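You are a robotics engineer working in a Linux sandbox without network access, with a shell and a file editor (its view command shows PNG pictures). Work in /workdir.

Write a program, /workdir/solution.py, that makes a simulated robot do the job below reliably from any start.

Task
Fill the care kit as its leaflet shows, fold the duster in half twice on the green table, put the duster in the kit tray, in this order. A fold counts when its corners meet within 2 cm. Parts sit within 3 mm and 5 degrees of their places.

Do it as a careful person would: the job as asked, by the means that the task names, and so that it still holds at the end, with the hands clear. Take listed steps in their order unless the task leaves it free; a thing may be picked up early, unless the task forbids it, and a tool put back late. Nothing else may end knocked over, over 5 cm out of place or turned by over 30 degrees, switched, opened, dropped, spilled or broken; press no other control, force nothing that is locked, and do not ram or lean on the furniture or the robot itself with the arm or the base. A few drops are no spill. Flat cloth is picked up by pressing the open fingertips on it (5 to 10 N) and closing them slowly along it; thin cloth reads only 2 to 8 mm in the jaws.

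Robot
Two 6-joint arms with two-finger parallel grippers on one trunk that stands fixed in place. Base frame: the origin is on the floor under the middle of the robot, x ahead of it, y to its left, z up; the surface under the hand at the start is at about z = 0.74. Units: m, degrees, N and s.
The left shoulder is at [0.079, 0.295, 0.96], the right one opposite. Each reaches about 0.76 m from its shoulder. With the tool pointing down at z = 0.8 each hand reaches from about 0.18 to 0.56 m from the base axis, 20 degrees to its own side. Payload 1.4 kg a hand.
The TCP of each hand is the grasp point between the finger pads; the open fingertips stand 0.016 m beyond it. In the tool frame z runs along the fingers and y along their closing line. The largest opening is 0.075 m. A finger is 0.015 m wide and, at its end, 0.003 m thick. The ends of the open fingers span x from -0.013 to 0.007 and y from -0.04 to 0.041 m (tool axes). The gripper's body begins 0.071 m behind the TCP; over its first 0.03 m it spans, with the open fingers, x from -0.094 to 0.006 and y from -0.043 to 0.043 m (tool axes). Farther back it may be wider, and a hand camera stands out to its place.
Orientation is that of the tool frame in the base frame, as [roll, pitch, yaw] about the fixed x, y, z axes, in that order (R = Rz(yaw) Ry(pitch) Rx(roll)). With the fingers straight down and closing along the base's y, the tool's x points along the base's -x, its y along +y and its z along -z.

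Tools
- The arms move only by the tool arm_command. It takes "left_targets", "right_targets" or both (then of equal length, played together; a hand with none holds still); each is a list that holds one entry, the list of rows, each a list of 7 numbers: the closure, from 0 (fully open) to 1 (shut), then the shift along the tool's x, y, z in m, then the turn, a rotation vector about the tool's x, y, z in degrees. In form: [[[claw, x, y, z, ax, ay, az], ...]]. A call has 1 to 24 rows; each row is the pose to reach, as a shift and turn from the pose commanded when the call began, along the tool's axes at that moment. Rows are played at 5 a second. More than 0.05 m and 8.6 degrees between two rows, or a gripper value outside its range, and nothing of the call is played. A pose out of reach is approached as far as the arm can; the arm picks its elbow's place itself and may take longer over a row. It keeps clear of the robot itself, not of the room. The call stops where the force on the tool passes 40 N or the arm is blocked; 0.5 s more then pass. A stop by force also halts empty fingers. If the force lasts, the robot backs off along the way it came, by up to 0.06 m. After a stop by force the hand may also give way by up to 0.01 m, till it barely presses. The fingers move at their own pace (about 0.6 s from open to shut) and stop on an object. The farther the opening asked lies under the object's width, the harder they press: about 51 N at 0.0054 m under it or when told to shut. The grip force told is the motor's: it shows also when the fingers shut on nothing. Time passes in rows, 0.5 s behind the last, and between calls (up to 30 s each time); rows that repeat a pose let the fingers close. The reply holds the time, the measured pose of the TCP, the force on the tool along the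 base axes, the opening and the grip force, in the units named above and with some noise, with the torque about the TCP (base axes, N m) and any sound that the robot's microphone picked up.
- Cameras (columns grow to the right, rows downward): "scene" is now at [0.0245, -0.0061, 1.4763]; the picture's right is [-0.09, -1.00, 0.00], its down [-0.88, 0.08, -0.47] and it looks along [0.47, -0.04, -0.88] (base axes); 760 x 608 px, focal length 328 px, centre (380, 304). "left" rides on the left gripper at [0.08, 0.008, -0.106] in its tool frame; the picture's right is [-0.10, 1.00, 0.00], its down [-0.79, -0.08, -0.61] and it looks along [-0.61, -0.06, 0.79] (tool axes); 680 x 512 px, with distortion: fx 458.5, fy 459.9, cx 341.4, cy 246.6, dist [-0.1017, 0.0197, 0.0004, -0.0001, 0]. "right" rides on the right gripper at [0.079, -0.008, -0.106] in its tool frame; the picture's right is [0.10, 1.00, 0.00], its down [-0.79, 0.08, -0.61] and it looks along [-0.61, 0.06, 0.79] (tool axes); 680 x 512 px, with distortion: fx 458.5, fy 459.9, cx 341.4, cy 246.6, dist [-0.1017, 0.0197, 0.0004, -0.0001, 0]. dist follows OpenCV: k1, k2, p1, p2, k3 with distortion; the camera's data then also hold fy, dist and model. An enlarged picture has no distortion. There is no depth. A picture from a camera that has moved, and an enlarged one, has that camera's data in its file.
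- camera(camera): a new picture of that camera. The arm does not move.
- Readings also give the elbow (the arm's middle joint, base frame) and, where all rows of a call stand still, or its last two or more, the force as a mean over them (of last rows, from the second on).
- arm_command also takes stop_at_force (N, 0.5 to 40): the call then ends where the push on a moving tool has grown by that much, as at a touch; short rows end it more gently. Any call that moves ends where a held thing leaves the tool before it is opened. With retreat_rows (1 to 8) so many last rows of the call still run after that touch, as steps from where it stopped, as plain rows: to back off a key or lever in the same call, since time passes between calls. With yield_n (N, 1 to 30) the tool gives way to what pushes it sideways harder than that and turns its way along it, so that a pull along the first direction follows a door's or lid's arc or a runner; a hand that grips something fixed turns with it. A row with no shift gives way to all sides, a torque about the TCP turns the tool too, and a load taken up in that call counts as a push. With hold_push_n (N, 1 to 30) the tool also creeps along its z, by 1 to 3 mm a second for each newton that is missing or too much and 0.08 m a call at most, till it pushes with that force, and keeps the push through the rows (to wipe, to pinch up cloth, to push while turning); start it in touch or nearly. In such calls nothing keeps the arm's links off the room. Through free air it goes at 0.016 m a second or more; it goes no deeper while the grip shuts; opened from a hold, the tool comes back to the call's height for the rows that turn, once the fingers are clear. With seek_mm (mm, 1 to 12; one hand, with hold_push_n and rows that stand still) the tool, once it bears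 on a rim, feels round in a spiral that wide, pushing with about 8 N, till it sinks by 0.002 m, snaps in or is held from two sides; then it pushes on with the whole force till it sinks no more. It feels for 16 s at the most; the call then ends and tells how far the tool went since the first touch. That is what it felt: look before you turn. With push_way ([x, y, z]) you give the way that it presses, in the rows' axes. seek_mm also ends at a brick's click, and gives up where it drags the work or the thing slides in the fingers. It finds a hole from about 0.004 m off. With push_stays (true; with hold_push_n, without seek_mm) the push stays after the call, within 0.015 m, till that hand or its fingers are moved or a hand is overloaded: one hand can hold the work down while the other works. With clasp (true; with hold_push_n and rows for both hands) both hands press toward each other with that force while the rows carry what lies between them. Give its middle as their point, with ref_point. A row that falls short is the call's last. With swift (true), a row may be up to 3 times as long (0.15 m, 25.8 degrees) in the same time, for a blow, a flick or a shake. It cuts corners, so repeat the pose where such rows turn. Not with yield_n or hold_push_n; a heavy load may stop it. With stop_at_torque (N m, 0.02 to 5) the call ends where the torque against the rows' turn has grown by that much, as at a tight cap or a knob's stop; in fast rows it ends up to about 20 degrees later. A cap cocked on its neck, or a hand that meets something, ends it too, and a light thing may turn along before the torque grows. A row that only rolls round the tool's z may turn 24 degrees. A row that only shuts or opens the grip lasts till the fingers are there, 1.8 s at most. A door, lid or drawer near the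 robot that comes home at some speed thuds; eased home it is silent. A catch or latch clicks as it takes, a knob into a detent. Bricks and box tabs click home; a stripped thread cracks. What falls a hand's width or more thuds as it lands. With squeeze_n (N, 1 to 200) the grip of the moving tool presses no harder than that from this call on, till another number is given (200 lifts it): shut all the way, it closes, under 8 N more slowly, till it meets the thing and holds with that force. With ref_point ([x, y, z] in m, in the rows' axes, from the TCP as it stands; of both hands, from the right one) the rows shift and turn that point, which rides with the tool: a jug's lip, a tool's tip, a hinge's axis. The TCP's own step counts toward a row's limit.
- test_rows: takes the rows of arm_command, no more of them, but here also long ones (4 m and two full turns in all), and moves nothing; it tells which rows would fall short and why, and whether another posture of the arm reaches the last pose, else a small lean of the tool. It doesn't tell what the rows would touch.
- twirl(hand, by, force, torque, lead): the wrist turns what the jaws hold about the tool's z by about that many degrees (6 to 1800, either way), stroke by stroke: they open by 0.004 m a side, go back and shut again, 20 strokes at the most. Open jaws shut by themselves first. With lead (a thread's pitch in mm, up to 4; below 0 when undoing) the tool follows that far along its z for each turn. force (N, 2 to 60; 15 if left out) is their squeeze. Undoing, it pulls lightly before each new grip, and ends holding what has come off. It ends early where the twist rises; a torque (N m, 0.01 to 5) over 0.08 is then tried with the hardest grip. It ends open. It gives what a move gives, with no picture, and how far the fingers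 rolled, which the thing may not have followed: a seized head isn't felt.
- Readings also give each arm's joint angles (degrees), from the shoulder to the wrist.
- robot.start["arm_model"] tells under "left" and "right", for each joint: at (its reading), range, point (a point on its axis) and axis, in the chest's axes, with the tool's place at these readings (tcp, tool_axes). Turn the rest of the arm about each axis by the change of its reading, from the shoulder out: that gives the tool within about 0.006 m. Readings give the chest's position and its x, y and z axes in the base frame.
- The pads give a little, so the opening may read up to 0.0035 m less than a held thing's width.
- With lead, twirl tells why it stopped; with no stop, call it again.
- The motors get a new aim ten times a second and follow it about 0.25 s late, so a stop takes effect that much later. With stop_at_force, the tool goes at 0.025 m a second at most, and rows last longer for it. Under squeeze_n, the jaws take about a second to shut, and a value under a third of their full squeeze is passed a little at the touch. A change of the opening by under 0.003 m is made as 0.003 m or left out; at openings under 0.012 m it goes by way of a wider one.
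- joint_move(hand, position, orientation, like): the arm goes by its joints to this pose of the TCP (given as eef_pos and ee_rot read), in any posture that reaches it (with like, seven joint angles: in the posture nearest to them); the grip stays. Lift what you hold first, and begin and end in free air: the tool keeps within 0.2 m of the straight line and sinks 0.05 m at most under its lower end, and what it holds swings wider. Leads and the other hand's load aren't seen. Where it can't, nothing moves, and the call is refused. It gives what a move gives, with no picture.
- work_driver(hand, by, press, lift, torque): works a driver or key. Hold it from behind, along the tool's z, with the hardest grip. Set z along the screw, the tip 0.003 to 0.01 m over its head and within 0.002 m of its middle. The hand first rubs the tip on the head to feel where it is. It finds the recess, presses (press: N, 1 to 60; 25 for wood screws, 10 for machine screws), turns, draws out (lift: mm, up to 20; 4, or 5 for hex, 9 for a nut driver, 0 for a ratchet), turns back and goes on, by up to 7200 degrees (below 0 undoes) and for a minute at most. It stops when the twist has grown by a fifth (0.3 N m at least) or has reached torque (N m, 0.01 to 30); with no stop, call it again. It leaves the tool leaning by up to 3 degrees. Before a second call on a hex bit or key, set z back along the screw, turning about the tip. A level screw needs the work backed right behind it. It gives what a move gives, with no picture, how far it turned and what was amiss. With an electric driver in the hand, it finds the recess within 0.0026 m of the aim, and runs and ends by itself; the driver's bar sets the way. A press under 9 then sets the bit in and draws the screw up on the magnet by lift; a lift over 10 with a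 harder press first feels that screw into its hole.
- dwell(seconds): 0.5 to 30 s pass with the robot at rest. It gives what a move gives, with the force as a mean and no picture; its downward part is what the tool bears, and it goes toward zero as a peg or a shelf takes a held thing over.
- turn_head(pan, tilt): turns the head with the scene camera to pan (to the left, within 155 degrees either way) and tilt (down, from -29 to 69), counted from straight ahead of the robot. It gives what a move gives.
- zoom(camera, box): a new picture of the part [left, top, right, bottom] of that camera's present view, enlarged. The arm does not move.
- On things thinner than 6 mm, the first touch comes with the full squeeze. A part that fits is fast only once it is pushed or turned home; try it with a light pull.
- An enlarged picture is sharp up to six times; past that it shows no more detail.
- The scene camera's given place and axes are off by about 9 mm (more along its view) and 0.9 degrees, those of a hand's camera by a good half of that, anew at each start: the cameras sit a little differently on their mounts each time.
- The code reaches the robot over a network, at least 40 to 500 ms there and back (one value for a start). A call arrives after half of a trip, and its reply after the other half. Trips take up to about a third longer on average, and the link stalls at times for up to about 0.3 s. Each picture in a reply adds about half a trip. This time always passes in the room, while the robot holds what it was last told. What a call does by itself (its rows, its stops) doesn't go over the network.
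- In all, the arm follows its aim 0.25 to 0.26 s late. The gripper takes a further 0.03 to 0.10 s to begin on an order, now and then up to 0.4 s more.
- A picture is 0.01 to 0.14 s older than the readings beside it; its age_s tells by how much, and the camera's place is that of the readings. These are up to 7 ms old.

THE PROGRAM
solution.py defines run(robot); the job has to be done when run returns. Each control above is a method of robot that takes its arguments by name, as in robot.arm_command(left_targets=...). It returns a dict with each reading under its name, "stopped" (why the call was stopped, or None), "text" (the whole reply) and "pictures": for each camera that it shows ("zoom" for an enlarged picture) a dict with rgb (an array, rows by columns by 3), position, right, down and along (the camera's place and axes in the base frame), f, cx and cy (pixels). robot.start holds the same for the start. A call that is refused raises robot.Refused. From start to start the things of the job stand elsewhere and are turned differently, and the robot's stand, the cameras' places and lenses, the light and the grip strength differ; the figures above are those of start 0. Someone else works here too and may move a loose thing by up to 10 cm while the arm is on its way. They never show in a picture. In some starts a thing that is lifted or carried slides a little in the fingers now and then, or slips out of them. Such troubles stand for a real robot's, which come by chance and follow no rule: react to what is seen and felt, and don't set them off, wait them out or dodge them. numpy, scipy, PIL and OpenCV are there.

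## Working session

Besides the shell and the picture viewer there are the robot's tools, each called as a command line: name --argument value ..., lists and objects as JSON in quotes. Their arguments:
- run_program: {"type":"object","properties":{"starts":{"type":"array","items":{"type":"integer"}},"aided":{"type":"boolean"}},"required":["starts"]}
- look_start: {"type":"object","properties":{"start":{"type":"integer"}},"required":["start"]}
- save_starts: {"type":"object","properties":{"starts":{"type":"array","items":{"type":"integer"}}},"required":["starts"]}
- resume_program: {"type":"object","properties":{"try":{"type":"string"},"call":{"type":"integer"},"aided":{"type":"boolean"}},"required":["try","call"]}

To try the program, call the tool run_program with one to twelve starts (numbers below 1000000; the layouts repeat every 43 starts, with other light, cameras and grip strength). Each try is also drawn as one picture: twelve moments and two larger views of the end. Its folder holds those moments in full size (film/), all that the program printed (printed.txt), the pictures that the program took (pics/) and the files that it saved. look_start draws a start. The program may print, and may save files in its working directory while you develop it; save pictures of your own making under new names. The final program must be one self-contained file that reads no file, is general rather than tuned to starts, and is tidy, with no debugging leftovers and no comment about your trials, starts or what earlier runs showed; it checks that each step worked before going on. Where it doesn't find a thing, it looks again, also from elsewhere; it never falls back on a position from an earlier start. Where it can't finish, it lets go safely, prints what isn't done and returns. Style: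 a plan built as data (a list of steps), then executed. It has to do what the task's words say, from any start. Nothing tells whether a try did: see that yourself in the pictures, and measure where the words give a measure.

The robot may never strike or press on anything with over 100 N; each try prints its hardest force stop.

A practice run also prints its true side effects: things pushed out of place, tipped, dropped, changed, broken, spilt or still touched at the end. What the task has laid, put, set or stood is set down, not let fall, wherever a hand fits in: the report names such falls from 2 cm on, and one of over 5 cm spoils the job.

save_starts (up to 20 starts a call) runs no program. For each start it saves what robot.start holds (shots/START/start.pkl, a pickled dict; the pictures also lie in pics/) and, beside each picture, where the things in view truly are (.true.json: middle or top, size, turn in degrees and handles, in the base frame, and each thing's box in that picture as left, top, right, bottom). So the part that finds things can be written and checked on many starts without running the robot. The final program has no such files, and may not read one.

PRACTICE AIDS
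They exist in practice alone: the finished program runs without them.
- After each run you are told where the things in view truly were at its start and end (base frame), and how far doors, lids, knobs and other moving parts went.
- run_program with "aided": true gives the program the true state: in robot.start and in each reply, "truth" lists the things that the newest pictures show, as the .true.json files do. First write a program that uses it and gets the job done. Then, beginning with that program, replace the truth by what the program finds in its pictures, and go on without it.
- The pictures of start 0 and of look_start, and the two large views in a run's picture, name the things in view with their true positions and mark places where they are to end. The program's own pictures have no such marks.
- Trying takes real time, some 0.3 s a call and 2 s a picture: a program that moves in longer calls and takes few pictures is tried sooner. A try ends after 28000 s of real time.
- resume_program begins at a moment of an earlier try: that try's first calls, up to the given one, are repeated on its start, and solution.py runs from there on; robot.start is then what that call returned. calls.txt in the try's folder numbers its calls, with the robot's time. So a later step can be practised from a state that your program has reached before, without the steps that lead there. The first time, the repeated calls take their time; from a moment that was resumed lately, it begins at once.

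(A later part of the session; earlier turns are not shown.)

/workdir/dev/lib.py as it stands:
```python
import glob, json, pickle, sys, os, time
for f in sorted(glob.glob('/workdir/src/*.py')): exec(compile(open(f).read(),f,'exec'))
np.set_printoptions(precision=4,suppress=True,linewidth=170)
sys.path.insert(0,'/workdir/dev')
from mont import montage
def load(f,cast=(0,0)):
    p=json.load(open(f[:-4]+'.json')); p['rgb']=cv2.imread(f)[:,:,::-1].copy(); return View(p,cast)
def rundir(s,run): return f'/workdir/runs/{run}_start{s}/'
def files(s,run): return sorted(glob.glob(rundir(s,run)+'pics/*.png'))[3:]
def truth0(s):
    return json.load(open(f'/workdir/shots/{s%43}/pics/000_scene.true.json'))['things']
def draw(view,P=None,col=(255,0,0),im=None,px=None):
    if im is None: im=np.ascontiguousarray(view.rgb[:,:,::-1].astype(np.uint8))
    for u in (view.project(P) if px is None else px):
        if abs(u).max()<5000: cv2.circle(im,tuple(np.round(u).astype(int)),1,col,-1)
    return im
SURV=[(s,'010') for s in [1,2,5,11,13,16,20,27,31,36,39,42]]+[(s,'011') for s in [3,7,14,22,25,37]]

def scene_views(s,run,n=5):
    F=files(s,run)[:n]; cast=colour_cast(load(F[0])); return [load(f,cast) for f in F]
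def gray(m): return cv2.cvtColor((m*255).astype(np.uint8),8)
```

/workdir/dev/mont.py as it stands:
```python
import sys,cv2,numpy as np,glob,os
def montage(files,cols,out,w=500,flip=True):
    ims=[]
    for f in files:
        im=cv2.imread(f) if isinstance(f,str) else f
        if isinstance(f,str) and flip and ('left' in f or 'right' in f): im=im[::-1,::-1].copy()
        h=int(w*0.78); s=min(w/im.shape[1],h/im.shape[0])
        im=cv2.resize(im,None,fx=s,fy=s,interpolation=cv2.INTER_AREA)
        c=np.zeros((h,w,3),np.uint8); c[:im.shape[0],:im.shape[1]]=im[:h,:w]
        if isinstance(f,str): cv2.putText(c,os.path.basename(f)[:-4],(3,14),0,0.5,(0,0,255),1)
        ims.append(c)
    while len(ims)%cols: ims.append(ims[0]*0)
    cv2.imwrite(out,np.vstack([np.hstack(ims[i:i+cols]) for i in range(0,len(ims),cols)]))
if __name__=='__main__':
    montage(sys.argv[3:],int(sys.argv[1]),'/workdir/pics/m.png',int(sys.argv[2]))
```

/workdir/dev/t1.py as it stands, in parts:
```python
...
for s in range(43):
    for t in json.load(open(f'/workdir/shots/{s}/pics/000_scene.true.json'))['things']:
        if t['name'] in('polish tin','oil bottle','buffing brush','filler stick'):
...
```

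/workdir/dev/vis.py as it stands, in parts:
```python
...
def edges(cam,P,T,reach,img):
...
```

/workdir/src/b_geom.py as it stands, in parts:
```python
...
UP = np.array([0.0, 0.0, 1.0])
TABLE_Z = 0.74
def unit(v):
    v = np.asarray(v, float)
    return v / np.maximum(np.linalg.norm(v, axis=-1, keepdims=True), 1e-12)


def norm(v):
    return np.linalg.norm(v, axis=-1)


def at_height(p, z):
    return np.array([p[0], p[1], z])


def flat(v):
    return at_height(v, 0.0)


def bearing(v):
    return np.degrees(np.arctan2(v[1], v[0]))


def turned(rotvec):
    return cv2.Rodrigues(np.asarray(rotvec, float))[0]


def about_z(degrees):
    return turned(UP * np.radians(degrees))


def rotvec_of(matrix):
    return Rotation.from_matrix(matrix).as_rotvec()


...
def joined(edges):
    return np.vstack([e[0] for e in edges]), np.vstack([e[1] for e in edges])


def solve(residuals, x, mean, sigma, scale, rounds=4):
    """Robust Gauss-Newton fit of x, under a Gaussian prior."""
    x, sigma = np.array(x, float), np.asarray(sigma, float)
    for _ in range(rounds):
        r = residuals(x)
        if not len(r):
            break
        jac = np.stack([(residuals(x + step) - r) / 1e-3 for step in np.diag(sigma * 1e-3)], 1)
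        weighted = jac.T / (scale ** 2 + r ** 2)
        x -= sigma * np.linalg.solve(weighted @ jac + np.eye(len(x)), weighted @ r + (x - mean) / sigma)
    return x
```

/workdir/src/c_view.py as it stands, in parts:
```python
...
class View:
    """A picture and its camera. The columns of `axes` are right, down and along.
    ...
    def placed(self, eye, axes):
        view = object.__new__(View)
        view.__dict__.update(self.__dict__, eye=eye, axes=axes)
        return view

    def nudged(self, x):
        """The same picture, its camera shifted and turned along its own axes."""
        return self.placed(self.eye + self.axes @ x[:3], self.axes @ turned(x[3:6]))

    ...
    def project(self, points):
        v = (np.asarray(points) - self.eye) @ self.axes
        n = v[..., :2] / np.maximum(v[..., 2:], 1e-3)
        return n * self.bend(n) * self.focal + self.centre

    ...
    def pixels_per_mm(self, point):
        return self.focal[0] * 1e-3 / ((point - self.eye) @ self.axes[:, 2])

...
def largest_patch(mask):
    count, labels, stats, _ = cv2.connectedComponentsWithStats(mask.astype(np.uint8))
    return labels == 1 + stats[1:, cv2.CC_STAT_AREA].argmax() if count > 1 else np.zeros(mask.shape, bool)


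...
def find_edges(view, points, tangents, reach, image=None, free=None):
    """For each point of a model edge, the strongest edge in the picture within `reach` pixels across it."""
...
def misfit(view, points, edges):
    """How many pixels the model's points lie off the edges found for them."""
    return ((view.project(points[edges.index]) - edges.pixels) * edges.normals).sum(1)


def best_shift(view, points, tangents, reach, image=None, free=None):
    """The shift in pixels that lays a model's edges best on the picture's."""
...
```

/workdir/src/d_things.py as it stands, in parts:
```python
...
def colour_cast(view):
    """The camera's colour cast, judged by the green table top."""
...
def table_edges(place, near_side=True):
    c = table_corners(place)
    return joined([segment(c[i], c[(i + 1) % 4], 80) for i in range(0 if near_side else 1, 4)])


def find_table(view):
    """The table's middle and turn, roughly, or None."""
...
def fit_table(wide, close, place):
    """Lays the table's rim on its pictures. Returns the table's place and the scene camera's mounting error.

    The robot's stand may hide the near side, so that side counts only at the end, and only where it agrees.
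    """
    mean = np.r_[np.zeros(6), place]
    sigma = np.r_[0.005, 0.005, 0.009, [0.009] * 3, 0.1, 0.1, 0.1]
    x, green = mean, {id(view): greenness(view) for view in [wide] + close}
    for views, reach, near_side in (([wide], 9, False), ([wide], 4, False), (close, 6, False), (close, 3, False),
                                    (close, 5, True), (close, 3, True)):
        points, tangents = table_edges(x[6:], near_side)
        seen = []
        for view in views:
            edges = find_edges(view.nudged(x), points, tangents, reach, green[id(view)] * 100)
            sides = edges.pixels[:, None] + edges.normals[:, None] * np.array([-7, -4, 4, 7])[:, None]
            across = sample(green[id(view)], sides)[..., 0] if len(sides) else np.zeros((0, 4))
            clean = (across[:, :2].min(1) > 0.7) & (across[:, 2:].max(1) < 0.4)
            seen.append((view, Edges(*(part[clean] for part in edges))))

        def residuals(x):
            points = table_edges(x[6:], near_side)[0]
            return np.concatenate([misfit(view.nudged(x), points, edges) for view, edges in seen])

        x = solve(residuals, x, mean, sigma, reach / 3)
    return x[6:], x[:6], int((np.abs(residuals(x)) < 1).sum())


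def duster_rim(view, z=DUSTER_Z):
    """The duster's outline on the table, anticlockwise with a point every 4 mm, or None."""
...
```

```bash
cd /workdir; python3 - <<'E'
s=open('src/b_geom.py').read()
a=s.index('def solve(')
s=s[:a]+'''def slopes(function, x, steps):
    """How a function changes along each of the steps, as columns."""
    value = function(x)
    return np.stack([(function(x + step * 1e-3) - value) / 1e-3 for step in steps], 1)


def solve(residuals, x, mean, spread, scale, rounds=4):
    """Robust Gauss-Newton fit of x under a Gaussian prior, given as deviations or as a covariance.

    Returns x and its covariance.
    """
    root = np.diag(spread) if np.ndim(spread) == 1 else np.linalg.cholesky(spread)
    x, firmness = np.array(x, float), np.eye(len(x))
    for _ in range(rounds):
        r = residuals(x)
        if not len(r):
            break
        jacobian = slopes(residuals, x, root.T)
        weighted = jacobian.T / (scale ** 2 + r ** 2)
        firmness = weighted @ jacobian + np.eye(len(x))
        x -= root @ np.linalg.solve(firmness, weighted @ r + np.linalg.solve(root, x - mean))
    return x, root @ np.linalg.solve(firmness, root.T)


class Pose(namedtuple("Pose", "at axes")):
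    """A place and an attitude; the columns of `axes` are the frame's x, y and z."""

    def shifted(self, by):
        return Pose(self.at + by, self.axes)

    def raised_to(self, z):
        return Pose(at_height(self.at, max(z, self.at[2])), self.axes)

    def outward(self, points):
        return self.at + np.asarray(points) @ self.axes.T

    def inward(self, points):
        return (np.asarray(points) - self.at) @ self.axes

    def turned_about(self, point, turn):
        return Pose(point + turn @ (self.at - point), turn @ self.axes)

    def toward(self, other, share):
        return Pose(self.at + (other.at - self.at) * share,
                    self.axes @ turned(rotvec_of(self.axes.T @ other.axes) * share))

    def gap(self, other):
        """The shift and the rotation vector that lead to the other pose, in this one's axes."""
        return np.r_[self.inward(other.at), rotvec_of(self.axes.T @ other.axes)]


def attitude(heading, lean):
    """The tool pointing down, its tip leaning toward the heading, its closing line level."""
    return about_z(heading) @ turned([0.0, np.radians(180 - lean), 0.0])


def placing(tool_point, at, axes):
    """The pose that brings a point of the tool to a place."""
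    return Pose(at - axes @ tool_point, axes)

'''
open('src/b_geom.py','w').write(s)
s=open('src/d_things.py').read()
s=s.replace("x = solve(residuals, x, mean, sigma, reach / 3)","x = solve(residuals, x, mean, sigma, reach / 3)[0]")
open('src/d_things.py','w').write(s)
E
cat > src/e_arm.py <<'E'

# ---------------------------------------------------------------- the arms

WIDEST = 0.075
WRIST = np.array([-0.044, 0.0, -0.1663])
UPPER_ARM, FOREARM, WRIST_LINK, SHOULDER_OUT = 0.264, 0.2522, 0.074, 0.02
FINGERTIP = np.array([0.003, 0.0, 0.016])
TIP_CORNERS = np.array([[0.005, -0.0392, 0.016], [0.005, 0.0392, 0.016]])
# A finger's sections from its tip back: z, thickness, and x of its two edges.
FINGER = np.array([[0.016, 0.0035, -0.003, 0.006], [0.011, 0.0045, -0.008, 0.006],
                   [-0.010, 0.0085, -0.022, 0.006], [-0.054, 0.025, -0.052, 0.006], [-0.071, 0.027, -0.066, 0.006]])

# What the readings leave out, and how large each part of it may be.
JOINTS, SAG, BASE_SHIFT, BASE_TURN, LINKS, MOUNT = (slice(a, b) for a, b in
                                                    ((0, 6), (6, 9), (9, 12), (12, 15), (15, 18), (18, 24)))
BIAS_SPREAD = np.r_[0.012, 0.025, 0.025, 0.045, 0.035, 0.035, 0.035, 0.06, 0.1,
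                    0.014, 0.01, 0.005, 0.007, 0.014, 0.007, [0.002] * 3, [0.004] * 3, [0.007] * 3]
PLAY = np.diag(np.r_[[0.0006] * 3, [0.002] * 3] ** 2)


def finger_points(opening, side):
    """Points all over one finger, in the tool frame."""
    z = np.r_[np.arange(0.016, -0.02, -0.004), np.arange(-0.02, -0.072, -0.0085)]
    thick, back, front = (np.interp(-z, -FINGER[:, 0], column) for column in FINGER.T[1:])
    return np.vstack([np.c_[back + (front - back) * a, side * (opening / 2 + thick * b), z]
                      for a in np.linspace(0, 1, 6) for b in (0, 1)])


def box_points(low, high, pitch=0.012):
    return np.stack(np.meshgrid(*(np.linspace(a, b, 2 + int((b - a) / pitch)) for a, b in zip(low, high))), -1).reshape(-1, 3)


class Arm:
    """One arm. Its readings are some degrees off, so it learns their bias from what its camera sees."""

    def __init__(self, name, start):
        self.name, self.side = name, 1 if name == "left" else -1
        self.base = np.array([0.06, 0.3 * self.side, 0.96])
        self.bias, self.doubt = np.zeros(len(BIAS_SPREAD)), np.diag(BIAS_SPREAD ** 2)
        self.opening = WIDEST
        self.update(start)

    def update(self, reply):
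        angles = reply[self.name + "_ee_rot"]
        self.reading = Pose(np.array(reply[self.name + "_eef_pos"], float),
                            Rotation.from_euler("xyz", angles, degrees=True).as_matrix())
        self.width = reply[self.name + "_gripper_width"]
        self.force = np.array(reply[self.name + "_ft_force"], float)

    def skeleton(self, reading):
        """Shoulder, elbow, the two wrist joints, and the axis that the arm bends about."""
        wrist = reading.outward(WRIST)
        ahead = unit(flat(wrist - self.base))
        across = np.cross(UP, ahead)
        pitch = wrist - WRIST_LINK * unit(reading.axes[:, 2] - across * (reading.axes[:, 2] @ across))
        shoulder = self.base + SHOULDER_OUT * ahead
        span, line = norm(pitch - shoulder), unit(pitch - shoulder)
        along = (span ** 2 + UPPER_ARM ** 2 - FOREARM ** 2) / (2 * span)
        elbow = shoulder + line * along + np.cross(line, across) * np.sqrt(max(UPPER_ARM ** 2 - along ** 2, 0.0))
        return shoulder, elbow, pitch, wrist, across

    def true(self, reading, bias=None):
        """Where the tool is when it reads so."""
        bias = self.bias if bias is None else bias
        *chain, across = self.skeleton(reading)
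        links = unit(np.diff(chain, axis=0))
        axes = UP, across, across, across, np.cross(across, links[2]), reading.axes[:, 2]
        weight = reading.outward([-0.03, 0.0, -0.11])
        turns = bias[JOINTS].copy()
        turns[1:4] += bias[SAG] * ((weight - chain[:3]) @ np.cross(across, UP))
        pose = reading.shifted(bias[LINKS] @ links)
        for point, axis, turn in reversed(list(zip([self.base, *chain, chain[3]], axes, turns))):
            pose = pose.turned_about(point, turned(axis * turn))
        return pose.turned_about(self.base, turned(bias[BASE_TURN])).shifted(bias[BASE_SHIFT])

    def aim(self, pose):
        """What the tool has to read to be at a pose."""
        reading = pose
        for _ in range(3):
            got = self.true(reading)
            reading = Pose(reading.at + pose.at - got.at, pose.axes @ got.axes.T @ reading.axes)
        return reading

    @property
    def pose(self):
        return self.true(self.reading)

    def reaches(self, pose, spare=0.008):
        reading = self.aim(pose)
        shoulder, elbow, pitch, wrist, across = self.skeleton(reading)
        link, forearm = unit(wrist - pitch), unit(pitch - elbow)
        bend = np.degrees(np.arctan2(np.cross(forearm, link) @ across, forearm @ link))
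        return (0.14 < norm(pitch - shoulder) < UPPER_ARM + FOREARM - spare and abs(bend) < 72
                and norm(flat(wrist - self.base)) > 0.1 and reading.axes[:, 1] @ across > -0.3)

    def heading_to(self, point):
        return bearing(point - self.base)

    def camera(self, view, bias):
        """Where the camera was that took a picture at the present reading."""
        tool = self.true(self.reading, bias)
        axes = tool.axes @ turned(bias[MOUNT][3:]) @ self.reading.axes.T @ view.axes
        return Pose(tool.outward(self.reading.inward(view.eye) + bias[MOUNT][:3]), axes)

    def free_of_hand(self, view):
        """1 where the picture shows the room, 0 where it may show the hand itself."""
        free, pose = np.ones(view.size[::-1], np.float32), self.pose
        shapes = [finger_points(self.width, side) for side in (-1, 1)]
        for shape in shapes + [box_points((-0.09, -0.068, -0.085), (0.008, 0.068, -0.062))]:
            hull = cv2.convexHull(np.round(view.project(pose.outward(shape))).astype(np.int32))
            cv2.fillConvexPoly(free, hull, 0.0)
            cv2.polylines(free, [hull], True, 0.0, int(6 * view.pixels_per_mm(pose.at)))
        return free

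    def learn_tips(self, view, pixels):
        """Takes in where the corners of the open fingertips appear in a picture."""
        def residuals(bias):
            corners = self.true(self.reading, bias).outward(TIP_CORNERS)
            return (view.placed(*self.camera(view, bias)).project(corners) - pixels).ravel()

        for scale in (40.0, 8.0):
            bias = solve(residuals, self.bias, self.bias, self.doubt, scale, 8)[0]
        self.bias, self.doubt = solve(residuals, bias, self.bias, self.doubt, 1.5)

    def learn(self, view, fit):
        """Takes in a picture of known things and returns it in its true place, or None if they don't match.

        `fit` gets the picture where it should be and the covariance of that; it returns a nudge and its covariance.
        """
        expected = self.camera(view, self.bias)
        slope = slopes(lambda bias: expected.gap(self.camera(view, bias)), self.bias, np.eye(len(self.bias)) * 0.01) / 0.01
        prior = slope @ self.doubt @ slope.T + PLAY
        view = view.placed(*expected)
        found = fit(view, prior)
        if found is None or found[0] @ np.linalg.solve(prior, found[0]) > 60:
            return None
        gain = self.doubt @ slope.T @ np.linalg.inv(prior)
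        self.bias = self.bias + gain @ found[0]
        self.doubt = self.doubt - gain @ (prior - found[1]) @ gain.T
        return view.nudged(found[0])


# ---------------------------------------------------------------- moving and looking

ROWS_A_CALL = 24
TRAVEL_Z = 0.88


class Trouble(Exception):
    """Something that the job needs has not worked."""


class Body:
    """The robot's controls, in true poses."""

    def __init__(self, robot):
        self.robot = robot
        self.left, self.right = self.arms = Arm("left", robot.start), Arm("right", robot.start)
        self.stopped = None

    def call(self, control, **arguments):
        reply = getattr(self.robot, control)(**arguments)
        for arm in self.arms:
            arm.update(reply)
        self.stopped = reply["stopped"]

    def picture(self, camera, box=None):
        if box is None:
            return self.robot.camera(camera=camera)["pictures"][camera]
        return self.robot.zoom(camera=camera, box=[int(v) for v in box])["pictures"]["zoom"]

    def play(self, rows, **options):
        """Plays, for each arm, rows of (reading, opening). Returns whether they ran to their end."""
        for first in range(0, max(map(len, rows.values())), ROWS_A_CALL):
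            targets = {}
            for arm, steps in rows.items():
                gaps = [(arm.reading.gap(reading), opening) for reading, opening in steps[first:first + ROWS_A_CALL]]
                targets[arm.name + "_targets"] = [[[float(1 - opening / WIDEST), *gap[:3].tolist(), *np.degrees(gap[3:]).tolist()]
                                                   for gap, opening in gaps]]
                arm.opening = gaps[-1][1]
            self.call("arm_command", **targets, **options)
            if self.stopped:
                return False
        return True

    def move(self, paths, step=0.03, **options):
        """Takes each arm through its poses in straight lines, the arms in step with each other."""
        rows = {arm: [(arm.reading, arm.opening)] for arm in paths}
        for poses in zip(*paths.values()):
            legs = {arm: (rows[arm][-1][0], arm.aim(pose)) for arm, pose in zip(paths, poses)}
            gaps = [a.gap(b) for a, b in legs.values()]
            count = int(max(max(norm(gap[:3]) / step, np.degrees(norm(gap[3:])) / 6) for gap in gaps)) + 1
            for arm, (a, b) in legs.items():
                rows[arm] += [(a.toward(b, (i + 1) / count), arm.opening) for i in range(count)]
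        return self.play({arm: steps[1:] for arm, steps in rows.items()}, **options)

    def settle(self, poses, within=0.001, tries=3):
        """Corrects what the soft joints have left of a move."""
        for _ in range(tries):
            gaps = {arm: arm.pose.gap(pose) for arm, pose in poses.items()}
            off = {arm: [poses[arm]] for arm, gap in gaps.items() if norm(gap[:3]) + 0.06 * norm(gap[3:]) > within}
            if not off or not self.move(off, step=0.01):
                return

    def grip(self, arms, opening, rows=1, **options):
        steps = {arm: [(arm.reading, w) for w in np.linspace(arm.opening, opening, rows + 1)[1:]] for arm in arms}
        return self.play(steps, **options)

    def travel(self, arm, pose, height=TRAVEL_Z):
        """Goes up, over everything on the table, and down to a pose."""
        start, end = arm.pose.raised_to(height), pose.raised_to(height)
        ring = min(0.25, *(norm(flat(p.at - arm.base)) for p in (start, end)))
        path = [start.toward(end, share) for share in np.linspace(0, 1, 5)]
        path = [p.shifted(unit(flat(p.at - arm.base)) * max(0.0, ring - norm(flat(p.at - arm.base)))) for p in path]
        if not self.move({arm: path + [pose]}, step=0.04):
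            raise Trouble(f"the {arm.name} arm was stopped on its way: {self.stopped}")

    def park(self, arm):
        """Takes an arm aside, out of the head's view of the table."""
        pose = Pose(arm.base + (0.07, 0.26 * arm.side, 0.02), attitude(75 * arm.side, 0))
        if norm(arm.pose.at - pose.at) > 0.05:
            self.travel(arm, pose)


def leaning(arm, tool_point, at, turn=0.0, least=0, most=56):
    """The least leaning pose within reach that brings a point of the tool to a place, or None."""
    for lean in range(least, most + 1, 2):
        pose = placing(tool_point, at, attitude(arm.heading_to(at) + turn, lean))
        if arm.reaches(pose):
            return pose
    return None

E
cat >> src/d_things.py <<'E'

def duster_corners(rim):
    """The four corners on an outline: near left, near right, far right, far left."""
    points = rim[0]
    turn = (cv2.minAreaRect((points[:, :2] * 1000).astype(np.float32))[2] + 45) % 90 - 45
    corners = []
    for way in (135, 225, 315, 45):
        tip = (points @ about_z(turn + way)[:, 0]).argmax()
        sides = [points[(tip + sign * np.arange(2, 7)) % len(points), :2] for sign in (-1, 1)]
        normals = np.array([np.linalg.svd(side - side.mean(0))[2][1] for side in sides])
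        offsets = [normal @ (side.mean(0) - points[tip, :2]) for normal, side in zip(normals, sides)]
        step = np.linalg.lstsq(normals, offsets, rcond=0.3)[0]
        corners.append(points[tip] + np.r_[step, 0.0] * (norm(step) < 0.006))
    return np.array(corners)


def fingertip_pixels(view, expected):
    """Where the two dark fingertips end in a picture that has the duster behind them, or None."""
    level, tips = view.smooth.max(2), []
    for column, row in expected.astype(int):
        left, top = max(column - 110, 0), max(row - 110, 0)
        window = level[top:row + 130, left:column + 110]
        dark, light = np.percentile(window, 3), np.median(window[:40])
        rows, columns = np.nonzero(largest_patch(window < (2 * dark + light) / 3))
        if light < 1.7 * dark or len(rows) < 500 or rows.min() < 5:
            return None
        tips.append([left + columns[rows <= rows.min() + 4].mean(), top + rows.min() - 1.0])
    return np.array(tips)


def contrast(view):
    """The picture as colour more than brightness, so that shadows count for little."""
    return view.tones * np.float32([25, 150, 150])


def fit_edges(view, prior, edges, free, least=40):
    """The nudge that lays known edges on a picture and its covariance, or None if too few of them match."""
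    colours = contrast(view)
    wander = view.focal[0] * np.sqrt(np.trace(prior[3:, 3:]) + np.trace(prior[:3, :3]) / 0.3 ** 2)
    x = np.zeros(6)
    if wander > 15:
        shift = best_shift(view, *edges, min(3 * wander, 90), colours, free)
        x[3:5] = shift[::-1] * (1, -1) / view.focal
    for reach in [r for r in (20, 13, 9) if r < 2 * wander] + [6, 4, 3]:
        found = find_edges(view.nudged(x), *edges, reach, colours if reach > 4 else None, free)
        x, spread = solve(lambda x: misfit(view.nudged(x), edges[0], found), x, np.zeros(6), prior, reach / 3)
    matching = (np.abs(misfit(view.nudged(x), edges[0], found)) < 1.2).sum()
    if matching < max(least, 0.6 * len(found.index)):
        return None
    return x, np.linalg.inv((np.linalg.inv(spread) + 7 * np.linalg.inv(prior)) / 8)

E
cat > src/g_cell.py <<'E'

# ---------------------------------------------------------------- the workplace

HEAD_TILT = 54
# Where each hand looks at the duster from: ahead and outward of its middle, height, turn and lean.
SIGHTS = ((-0.10, 0.04, 0.97, 0, 0), (-0.03, 0.0, 0.93, 35, 10), (-0.14, 0.10, 0.89, 0, 28), (0.03, 0.10, 0.90, -30, 20),
          (0.08, 0.03, 0.88, 0, 30), (-0.06, -0.10, 0.88, 0, 14), (-0.10, 0.02, 0.88, -35, 4))


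class Cell(Body):
    """The robot with what it knows of its table."""

    def __init__(self, robot):
        super().__init__(robot)
        self.head = self.table = self.rim = None
        self.mount, self.casts = np.zeros(6), {}

    def from_head(self, at=None, half_width=0.28):
        """A picture from the head, whole or enlarged about a point."""
        box = None
        if at is not None:
            half = np.array([1.0, 0.8]) * half_width * 1000 * self.head.pixels_per_mm(at)
            middle = np.clip(self.head.project(at), half, self.head.size - half)
            box = np.r_[middle - half, middle + half]
        return View(self.picture("scene", box), self.casts["scene"]).nudged(self.mount)

    def from_hand(self, arm, box=None):
        """A picture from a hand, in the place that its readings give."""
        return View(self.picture(arm.name, box), self.casts.get(arm.name, (0.0, 0.0)))

    def survey_table(self):
        for arm in self.arms:
            self.park(arm)
        for pan, tilt in ((0, HEAD_TILT), (0, HEAD_TILT + 8), (10, HEAD_TILT), (-10, HEAD_TILT)):
            self.call("turn_head", pan=pan, tilt=tilt)
            picture = self.picture("scene")
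            self.casts["scene"] = colour_cast(View(picture))
            self.head, self.mount = View(picture, self.casts["scene"]), np.zeros(6)
            place = find_table(self.head)
            if place is None:
                continue
            close = [self.from_head(at_height(place, TABLE_Z) + (x, y, 0)) for x in (-0.16, 0.16) for y in (0.25, -0.25)]
            self.table, self.mount, matching = fit_table(self.head, close, place)
            if matching > 120:
                self.head = self.head.nudged(self.mount)
                return
        raise Trouble("the green table was not found")

    def survey_duster(self):
        rim = duster_rim(self.from_head())
        if rim is None:
            raise Trouble("the duster was not found")
        self.rim = duster_rim(self.from_head(rim[0].mean(0), 0.27))

    def landmarks(self):
        points, tangents = table_edges(self.table)
        open_side = (points[:, 0] < self.table[0]) | (points[:, 1] > self.table[1] + 0.2)
        return joined([self.rim, (points[open_side], tangents[open_side])])

    def sight(self, arm):
        """A picture from a hand, from which its arm learns where it truly is. None if nothing known is in it."""
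        return arm.learn(self.from_hand(arm),
                         lambda view, prior: fit_edges(view, prior, self.landmarks(), arm.free_of_hand(view)))

    def find_fingertips(self, arm):
        middle = self.rim[0].mean(0)
        for height, back in ((0.88, 0.08), (0.91, 0.1), (0.86, 0.04)):
            self.travel(arm, leaning(arm, np.zeros(3), at_height(middle - back * unit(flat(middle - arm.base)), height)))
            view = self.from_hand(arm, (170, 80, 510, 336))
            pixels = fingertip_pixels(view, view.project(arm.reading.outward(TIP_CORNERS)))
            if pixels is not None:
                return arm.learn_tips(view, pixels)
        raise Trouble(f"the {arm.name} fingertips could not be made out")

    def calibrate(self, arm):
        self.grip([arm], WIDEST)
        self.find_fingertips(arm)
        middle, seen = flat(self.rim[0].mean(0)), 0
        for ahead, outward, height, turn, lean in SIGHTS:
            pose = leaning(arm, np.zeros(3), middle + (ahead, outward * arm.side, height), turn * arm.side, lean)
            if pose is not None:
                self.travel(arm, pose)
                seen += self.sight(arm) is not None
        self.park(arm)
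        if seen < 4:
            raise Trouble(f"the {arm.name} hand's camera did not recognise the table")

E
cat > dev/t16.py <<'E'
exec(open('/workdir/dev/lib.py').read())
tab=pickle.load(open('/workdir/dev/tab.pkl','rb')); ims=[]
for s in [3,7,22,25]:
    run='011'; V=scene_views(s,run,6); place,x=tab[s]
    c=object.__new__(Cell); c.table=place; c.rim=duster_rim(V[5].nudged(x))
    log=pickle.load(open(rundir(s,run)+'log.pkl','rb')); F=files(s,run); arms={}; nz=0
    for i,l in enumerate(log):
        if 'left_eef_pos' in l[2]:
            last=l[2]
            for h in('left','right'): arms.setdefault(h,Arm(h,last)).update(last)
        if l[0] in('camera','zoom'):
            f=F.pop(0); h=l[1]['camera']
            if h=='scene': continue
            a=arms[h]; v=load(f)
            if l[0]=='zoom':
                if a.width>.07:
                    px=fingertip_pixels(v,v.project(a.reading.outward(TIP_CORNERS))); print(s,h,'tips',None if px is None else px.ravel())
                    if px is not None: a.learn_tips(v,px); print('   mount',a.bias[MOUNT]*1e3)
                    a.go=True
                continue
            if not hasattr(a,'go'): continue
            before=a.pose; w=a.learn(v,lambda v,prior:fit_edges(v,prior,c.landmarks(),a.free_of_hand(v)))
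            g=before.gap(a.pose); print('  ',s,h,i,w is not None,(before.axes@g[:3]*1e3).round(1),np.degrees(g[3:]).round(2)) if s in(3,22) else None
            if s==3 and i in(21,31,72,96):
                im=draw(w or v,c.landmarks()[0]); im[a.free_of_hand(w or v)<.5]//=2; ims.append(im[::-1,::-1])
montage(ims,2,'/workdir/pics/m.png',500)
E
python3 dev/t16.py
```

```text
3 left tips [ 43.8919 181.     552.4091 131.    ]
   mount [-5.5922  3.6013  2.0583 -3.9469 -1.611   2.9581]
   3 left 21 True [-4.9 -2.1 -3.2] [-1.36  1.9   0.21]
   3 left 23 True [0.6 0.8 1.2] [-0.06  0.35  0.23]
   3 left 25 True [ 0.  -1.2  0.5] [-0.15 -0.03  0.09]
   3 left 27 True [-1.  -0.6  0.5] [-0.02 -0.06 -0.07]
   3 left 31 True [ 1.4 -0.6  0.4] [ 0.09 -0.16 -0.  ]
   3 left 35 True [ 0.7 -0.8 -0.5] [ 0.19  0.07 -0.03]
   3 left 39 True [ 1.  -0.6 -2.4] [-0.13 -0.18  0.09]
   3 left 43 True [-0.5  0.7 -0.9] [0.04 0.07 0.07]
   3 left 47 True [-0.  -0.8  0.8] [ 0.09  0.1  -0.03]
   3 left 49 True [0.5 0.  0.6] [-0.    0.1   0.02]
   3 left 51 True [-0.2  0.   0. ] [ 0.03 -0.02  0.02]
   3 left 55 True [ 0.2 -0.2  0. ] [0.03 0.03 0.01]
   3 left 57 True [-0.  -0.1 -0.2] [ 0.01  0.02 -0.01]
3 right tips [ 81.5833 136.     563.7593 172.    ]
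   mount [-0.5806  0.0341 -3.7209 -3.1858 -1.0582  5.1749]
   3 right 72 True [-11.5   1.   -3.1] [-2.08 -3.29 -1.32]
   3 right 74 True [-0.9 -2.1  0.5] [-0.31 -0.1  -0.24]
   3 right 76 True [0.5 0.  1.5] [-0.16 -0.22 -0.17]
   3 right 78 True [-0.2 -0.5  0.7] [0.39 0.01 0.05]
   3 right 82 True [-0.   0.2  0.4] [-0.1  -0.2  -0.13]
   3 right 86 True [ 0.3 -0.2 -0.6] [-0.29 -0.08  0.08]
   3 right 90 True [ 0.3  2.2 -0.3] [ 0.24 -0.07 -0.01]
   3 right 94 True [-0.4  0.2 -1. ] [ 0.06  0.09 -0.04]
   3 right 96 True [0.  0.9 0.4] [-0.07  0.01  0.01]
   3 right 100 True [ 0.2  0.2 -0.2] [-0.09  0.    0.05]
   3 right 104 False [0. 0. 0.] [0. 0. 0.]
   3 right 108 False [0. 0. 0.] [0. 0. 0.]
7 left tips [ 37.0615 187.     534.     139.    ]
   mount [-3.8357  5.62    0.7648 -5.249  -1.2609  3.4229]
7 right tips [161.3051 104.     575.375  221.    ]
   mount [ 3.1607 -1.4762  1.7961  1.0534  1.5934 -0.3801]
22 left tips [ 94.7   211.    608.381 166.   ]
   mount [-0.6705 -4.443   5.7715 -0.2444  1.0634  3.9427]
   22 left 21 True [ 7.2  6.4 -1.2] [ 0.4   1.9  -0.57]
   22 left 23 True [-0.9 -0.3  0.2] [-0.04  0.33  0.46]
   22 left 25 True [ 1.3 -0.2 -1.5] [0.17 0.03 0.15]
   22 left 27 True [-2.8 -1.1  0.9] [-0.43  0.23 -0.17]
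   22 left 31 True [ 1.4 -0.1 -0.5] [ 0.03 -0.01  0.07]
   22 left 35 True [ 0.5 -0.2 -0.7] [ 0.12  0.13 -0.  ]
   22 left 39 True [ 1.4 -3.2 -3.1] [-0.34 -0.02  0.03]
   22 left 43 True [-0.7  0.3 -1. ] [-0.04  0.05  0.04]
   22 left 47 True [-0.  -1.1  0.6] [ 0.09  0.1  -0.01]
   22 left 51 True [ 0.5  0.6 -0.7] [ 0.07  0.06 -0.01]
   22 left 53 True [ 0.1 -0.3 -0.2] [-0.01  0.03  0.01]
   22 left 57 True [-0.2  0.1  0.1] [-0.01 -0.03 -0.07]
   22 left 59 True [ 0. -0. -0.] [ 0.03  0.03 -0.  ]
22 right tips [ 53.7759 128.     557.3944 175.    ]
   mount [-4.7258  1.8858  1.0604  1.9173 -1.527  -4.8496]
   22 right 74 True [ 0.7  1.2 -6.2] [-0.14 -0.59 -1.06]
   22 right 76 True [ 1.9 -1.   3.6] [-0.42  0.69 -0.65]
   22 right 78 True [-1.7  2.1 -0.8] [ 0.58 -0.55 -0.04]
   22 right 80 True [ 0.5 -1.7  2.2] [ 0.12 -0.13  0.03]
   22 right 84 True [ 1.9  1.1 -2.8] [ 0.17 -0.42  0.25]
   22 right 88 True [-0.5 -1.4  0.4] [-0.06  0.04 -0.07]
   22 right 92 True [1.8 0.5 1. ] [ 0.05 -0.16  0.02]
   22 right 96 True [ 0.4  0.6 -1.3] [-0.    0.09 -0.07]
   22 right 98 True [-1.   1.7  0.2] [-0.02  0.09 -0.02]
   22 right 102 True [-0.8  0.7  0.5] [ 0.08  0.01 -0.06]
   22 right 104 False [0. 0. 0.] [0. 0. 0.]
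   22 right 108 False [0. 0. 0.] [0. 0. 0.]
25 left tips [ 81.8769 199.     588.8056 155.    ]
   mount [-2.7535 -2.3725  3.7241 -0.4706 -0.172   2.5464]
25 right tips [ 54.25   128.     598.3385 174.    ]
   mount [-4.539   2.984   0.6185  0.8527 -1.5548 -4.0575]
```

View /workdir/pics/m.png

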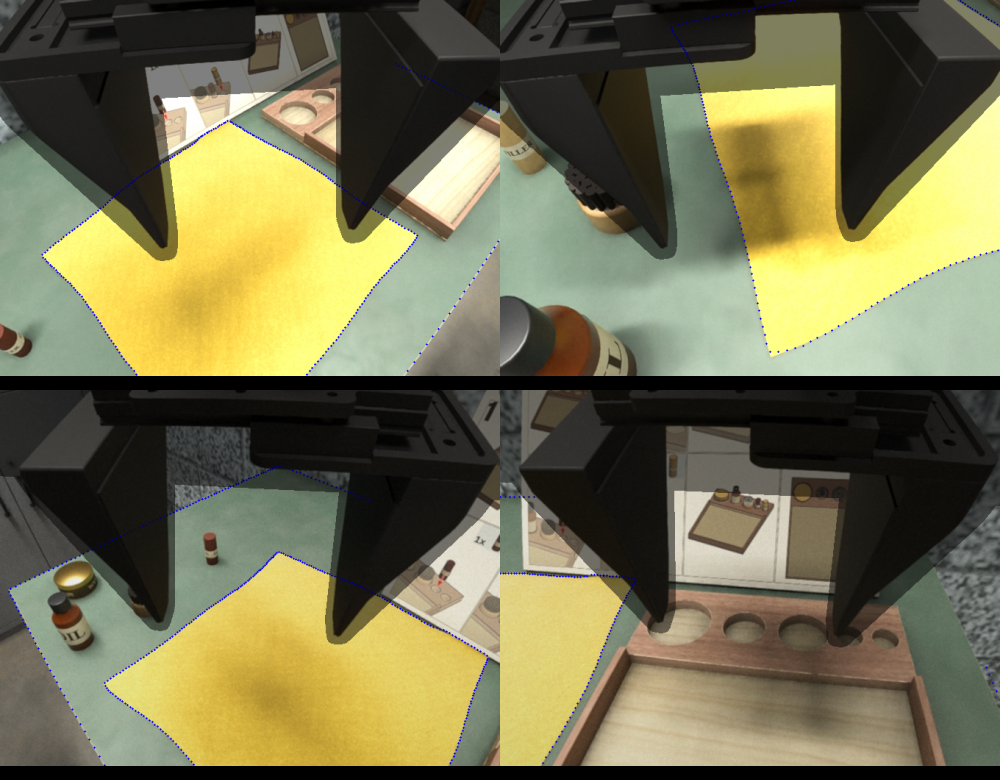

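```bash
cd /workdir; python3 - <<'E'
s=open('src/g_cell.py').read()
s=s.replace("(170, 80, 510, 336)","(150, 66, 530, 352)")
open('src/g_cell.py','w').write(s)
E
python3 - <<'E'
import json
L={}
for s in range(43):
    T=json.load(open(f'/workdir/shots/{s}/pics/000_scene.true.json'))['things']
    L[s]=[t for t in T if t['name']=='duster'][0]['centre'][:2]+[t for t in T if t['name']=='green table'][0]['top'][:2]
open('/workdir/dev/devx.py','w').write('''
import pickle, time
np.set_printoptions(precision=3,suppress=True,linewidth=170)
LAY=%r
def layout(robot):
    T=robot.start['truth']; k=[t for t in T if t['name']=='duster'][0]['centre'][:2]+[t for t in T if t['name']=='green table'][0]['top'][:2]
    return min(LAY,key=lambda s:norm(np.subtract(LAY[s],k)))
def to_map(c,P):
    t=c.true_table; return (np.array(P,float)-[t[0],t[1],0])@about_z(np.degrees(c.table[2])).T+[c.table[0],c.table[1],0]
def setup(robot,arms=(0,1)):
    c=Cell(robot); c.true_table=[t for t in robot.start['truth'] if t['name']=='green table'][0]['top']
    c.survey_table(); c.survey_duster()
    for i in arms: c.calibrate(c.arms[i])
    return c
def shot(c,at,w=0.25):
    half=np.array([1,.8])*w*1000*c.head.pixels_per_mm(at); m=c.head.project(at)
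    return c.robot.zoom(camera='scene',box=[int(v) for v in np.r_[m-half,m+half]])['truth']
def cloth(c,tag,at=None,w=.25):
    T=shot(c,c.rim[0].mean(0) if at is None else at,w); t=[t for t in T if t['name']=='duster'][0]; C=to_map(c,t['own_corners'])
    print(tag,(C*1e3-[0,0,740]).round().astype(int).tolist(),'top',t['top_z'],'open',t['lies_open']); return C
def mm(v): return (np.asarray(v)*1e3).round(1).tolist()
''' % L)
E
cat > mk.sh <<'E'
#!/bin/sh
cd /workdir; cat src/*.py dev/devx.py "$@" > solution.py; python3 -m py_compile solution.py
E
chmod +x mk.sh
cat > dev/x1.py <<'E'
def pinch(c,arm,at,heading,lean,w,force=7,n=10):
    pose=placing(FINGERTIP,at_height(at,TABLE_Z+.008),attitude(heading,lean))
    c.grip([arm],w); c.travel(arm,pose.shifted(UP*.02),height=.85); c.move({arm:[pose]},step=.01); c.settle({arm:pose})
    way=(arm.reading.axes.T@-UP).tolist()
    c.grip([arm],w,6,hold_push_n=force,push_way=way); a=arm.pose.outward(FINGERTIP)-at_height(at,TABLE_Z)
    c.picture(arm.name)
    c.grip([arm],0,n,hold_push_n=force,push_way=way); c.grip([arm],0,1); b=arm.pose.outward(FINGERTIP)-at_height(at,TABLE_Z)
    print(' pinch',arm.name,w,'pressed',mm(a),'shut',mm(b),'width',arm.width)
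def reach(arm,at,heading,least=0):
    for lean in range(least,56,2):
        p=placing(FINGERTIP,at,attitude(heading,lean))
        if arm.reaches(p): return p
    print('unreachable',arm.name,at,heading); return p
def run(robot):
    s=layout(robot); t0=time.time(); c=setup(robot); print('setup',time.time()-t0)
    kind,w,a,b={0:('E',.03,.006,.01),7:('E',.022,.005,.008),8:('D',.03,.005,0),26:('P',.03,.012,.006),20:('D',.04,.005,0),40:('E',.04,.006,.012)}[s]
    K=duster_corners(c.rim); C=cloth(c,'start'); print('corner err',mm(K-C))
    ex=unit(K[2]+K[3]-K[0]-K[1]); ey=np.cross(UP,ex); yaw=bearing(ex); plan={}
    for arm,i,j in((c.left,0,3),(c.right,1,2)):
        inn=-arm.side*ey
        if kind=='E': off=inn*(a+w/2)+ex*b; hd=yaw
        if kind=='P': off=inn*a+ex*(b+w/2); hd=yaw-90*arm.side
        if kind=='D': off=(inn+ex)*(w/2*.707+a); hd=yaw-45*arm.side
        pinch(c,arm,K[i]+off,hd,0,w)
        plan[arm]=(K[i]+off,K[j]+off-2*ex*(off@ex)*.5,hd)
    cloth(c,'pinched')
    us=np.linspace(0,1,9)[1:]; paths={}
    for arm,(A,B,hd) in plan.items():
        end=reach(arm,at_height(B,.747),hd if kind!='P' else yaw-45*arm.side); start=arm.pose
        paths[arm]=[start.toward(end,(1-np.cos(np.pi*u))/2*.6+u*.4).shifted(UP*.12*np.sin(np.pi*u)) for u in us]
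    c.move({a:p[:4] for a,p in paths.items()},step=.02); print('mid',c.left.width,c.right.width); cloth(c,'mid'); c.picture('left')
    c.move({a:p[4:] for a,p in paths.items()},step=.02); c.settle({a:p[-1] for a,p in paths.items()},.002)
    print('end',c.left.width,c.right.width,[mm(a.pose.outward(FINGERTIP)) for a in c.arms]); cloth(c,'laid'); c.picture('left')
    c.grip(c.arms,w,6); c.move({a:[a.pose.shifted(UP*.05)] for a in c.arms},step=.01); c.picture('left'); c.picture('right')
    for a in c.arms: c.park(a)
    C=cloth(c,'fold1'); print('GAPS',mm(C[0]-C[3]),mm(C[1]-C[2]),time.time()-t0)
    # second fold, one hand, at the middle of the short side
    arm=c.right; ey=unit(C[3]-C[2]); ex=np.cross(ey,UP); A=C[2]-ex*.078+ey*.026; B=C[3]-ex*.078-ey*.012
    hd=bearing(ey) if s in(0,8,20) else bearing(ex)
    hd=bearing(ex) if s in(0,8,20) else bearing(ey)
    if s not in (0,8,20): A=C[2]-ex*.078+ey*.012
    pinch(c,arm,A,hd,0,.04); start=arm.pose; end=reach(arm,at_height(B,.75),hd if s not in(0,8,20) else hd+30)
    P=[start.toward(end,(1-np.cos(np.pi*u))/2*.6+u*.4).shifted(UP*.12*np.sin(np.pi*u)) for u in us]
    c.move({arm:P[:4]},step=.02); cloth(c,'mid2'); c.move({arm:P[4:]},step=.02); c.grip([arm],.04,6); c.move({arm:[arm.pose.shifted(UP*.05)]},step=.01); c.park(arm)
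    C=cloth(c,'fold2'); print(time.time()-t0)
E
./mk.sh dev/x1.py
```

```text
(no output)
```

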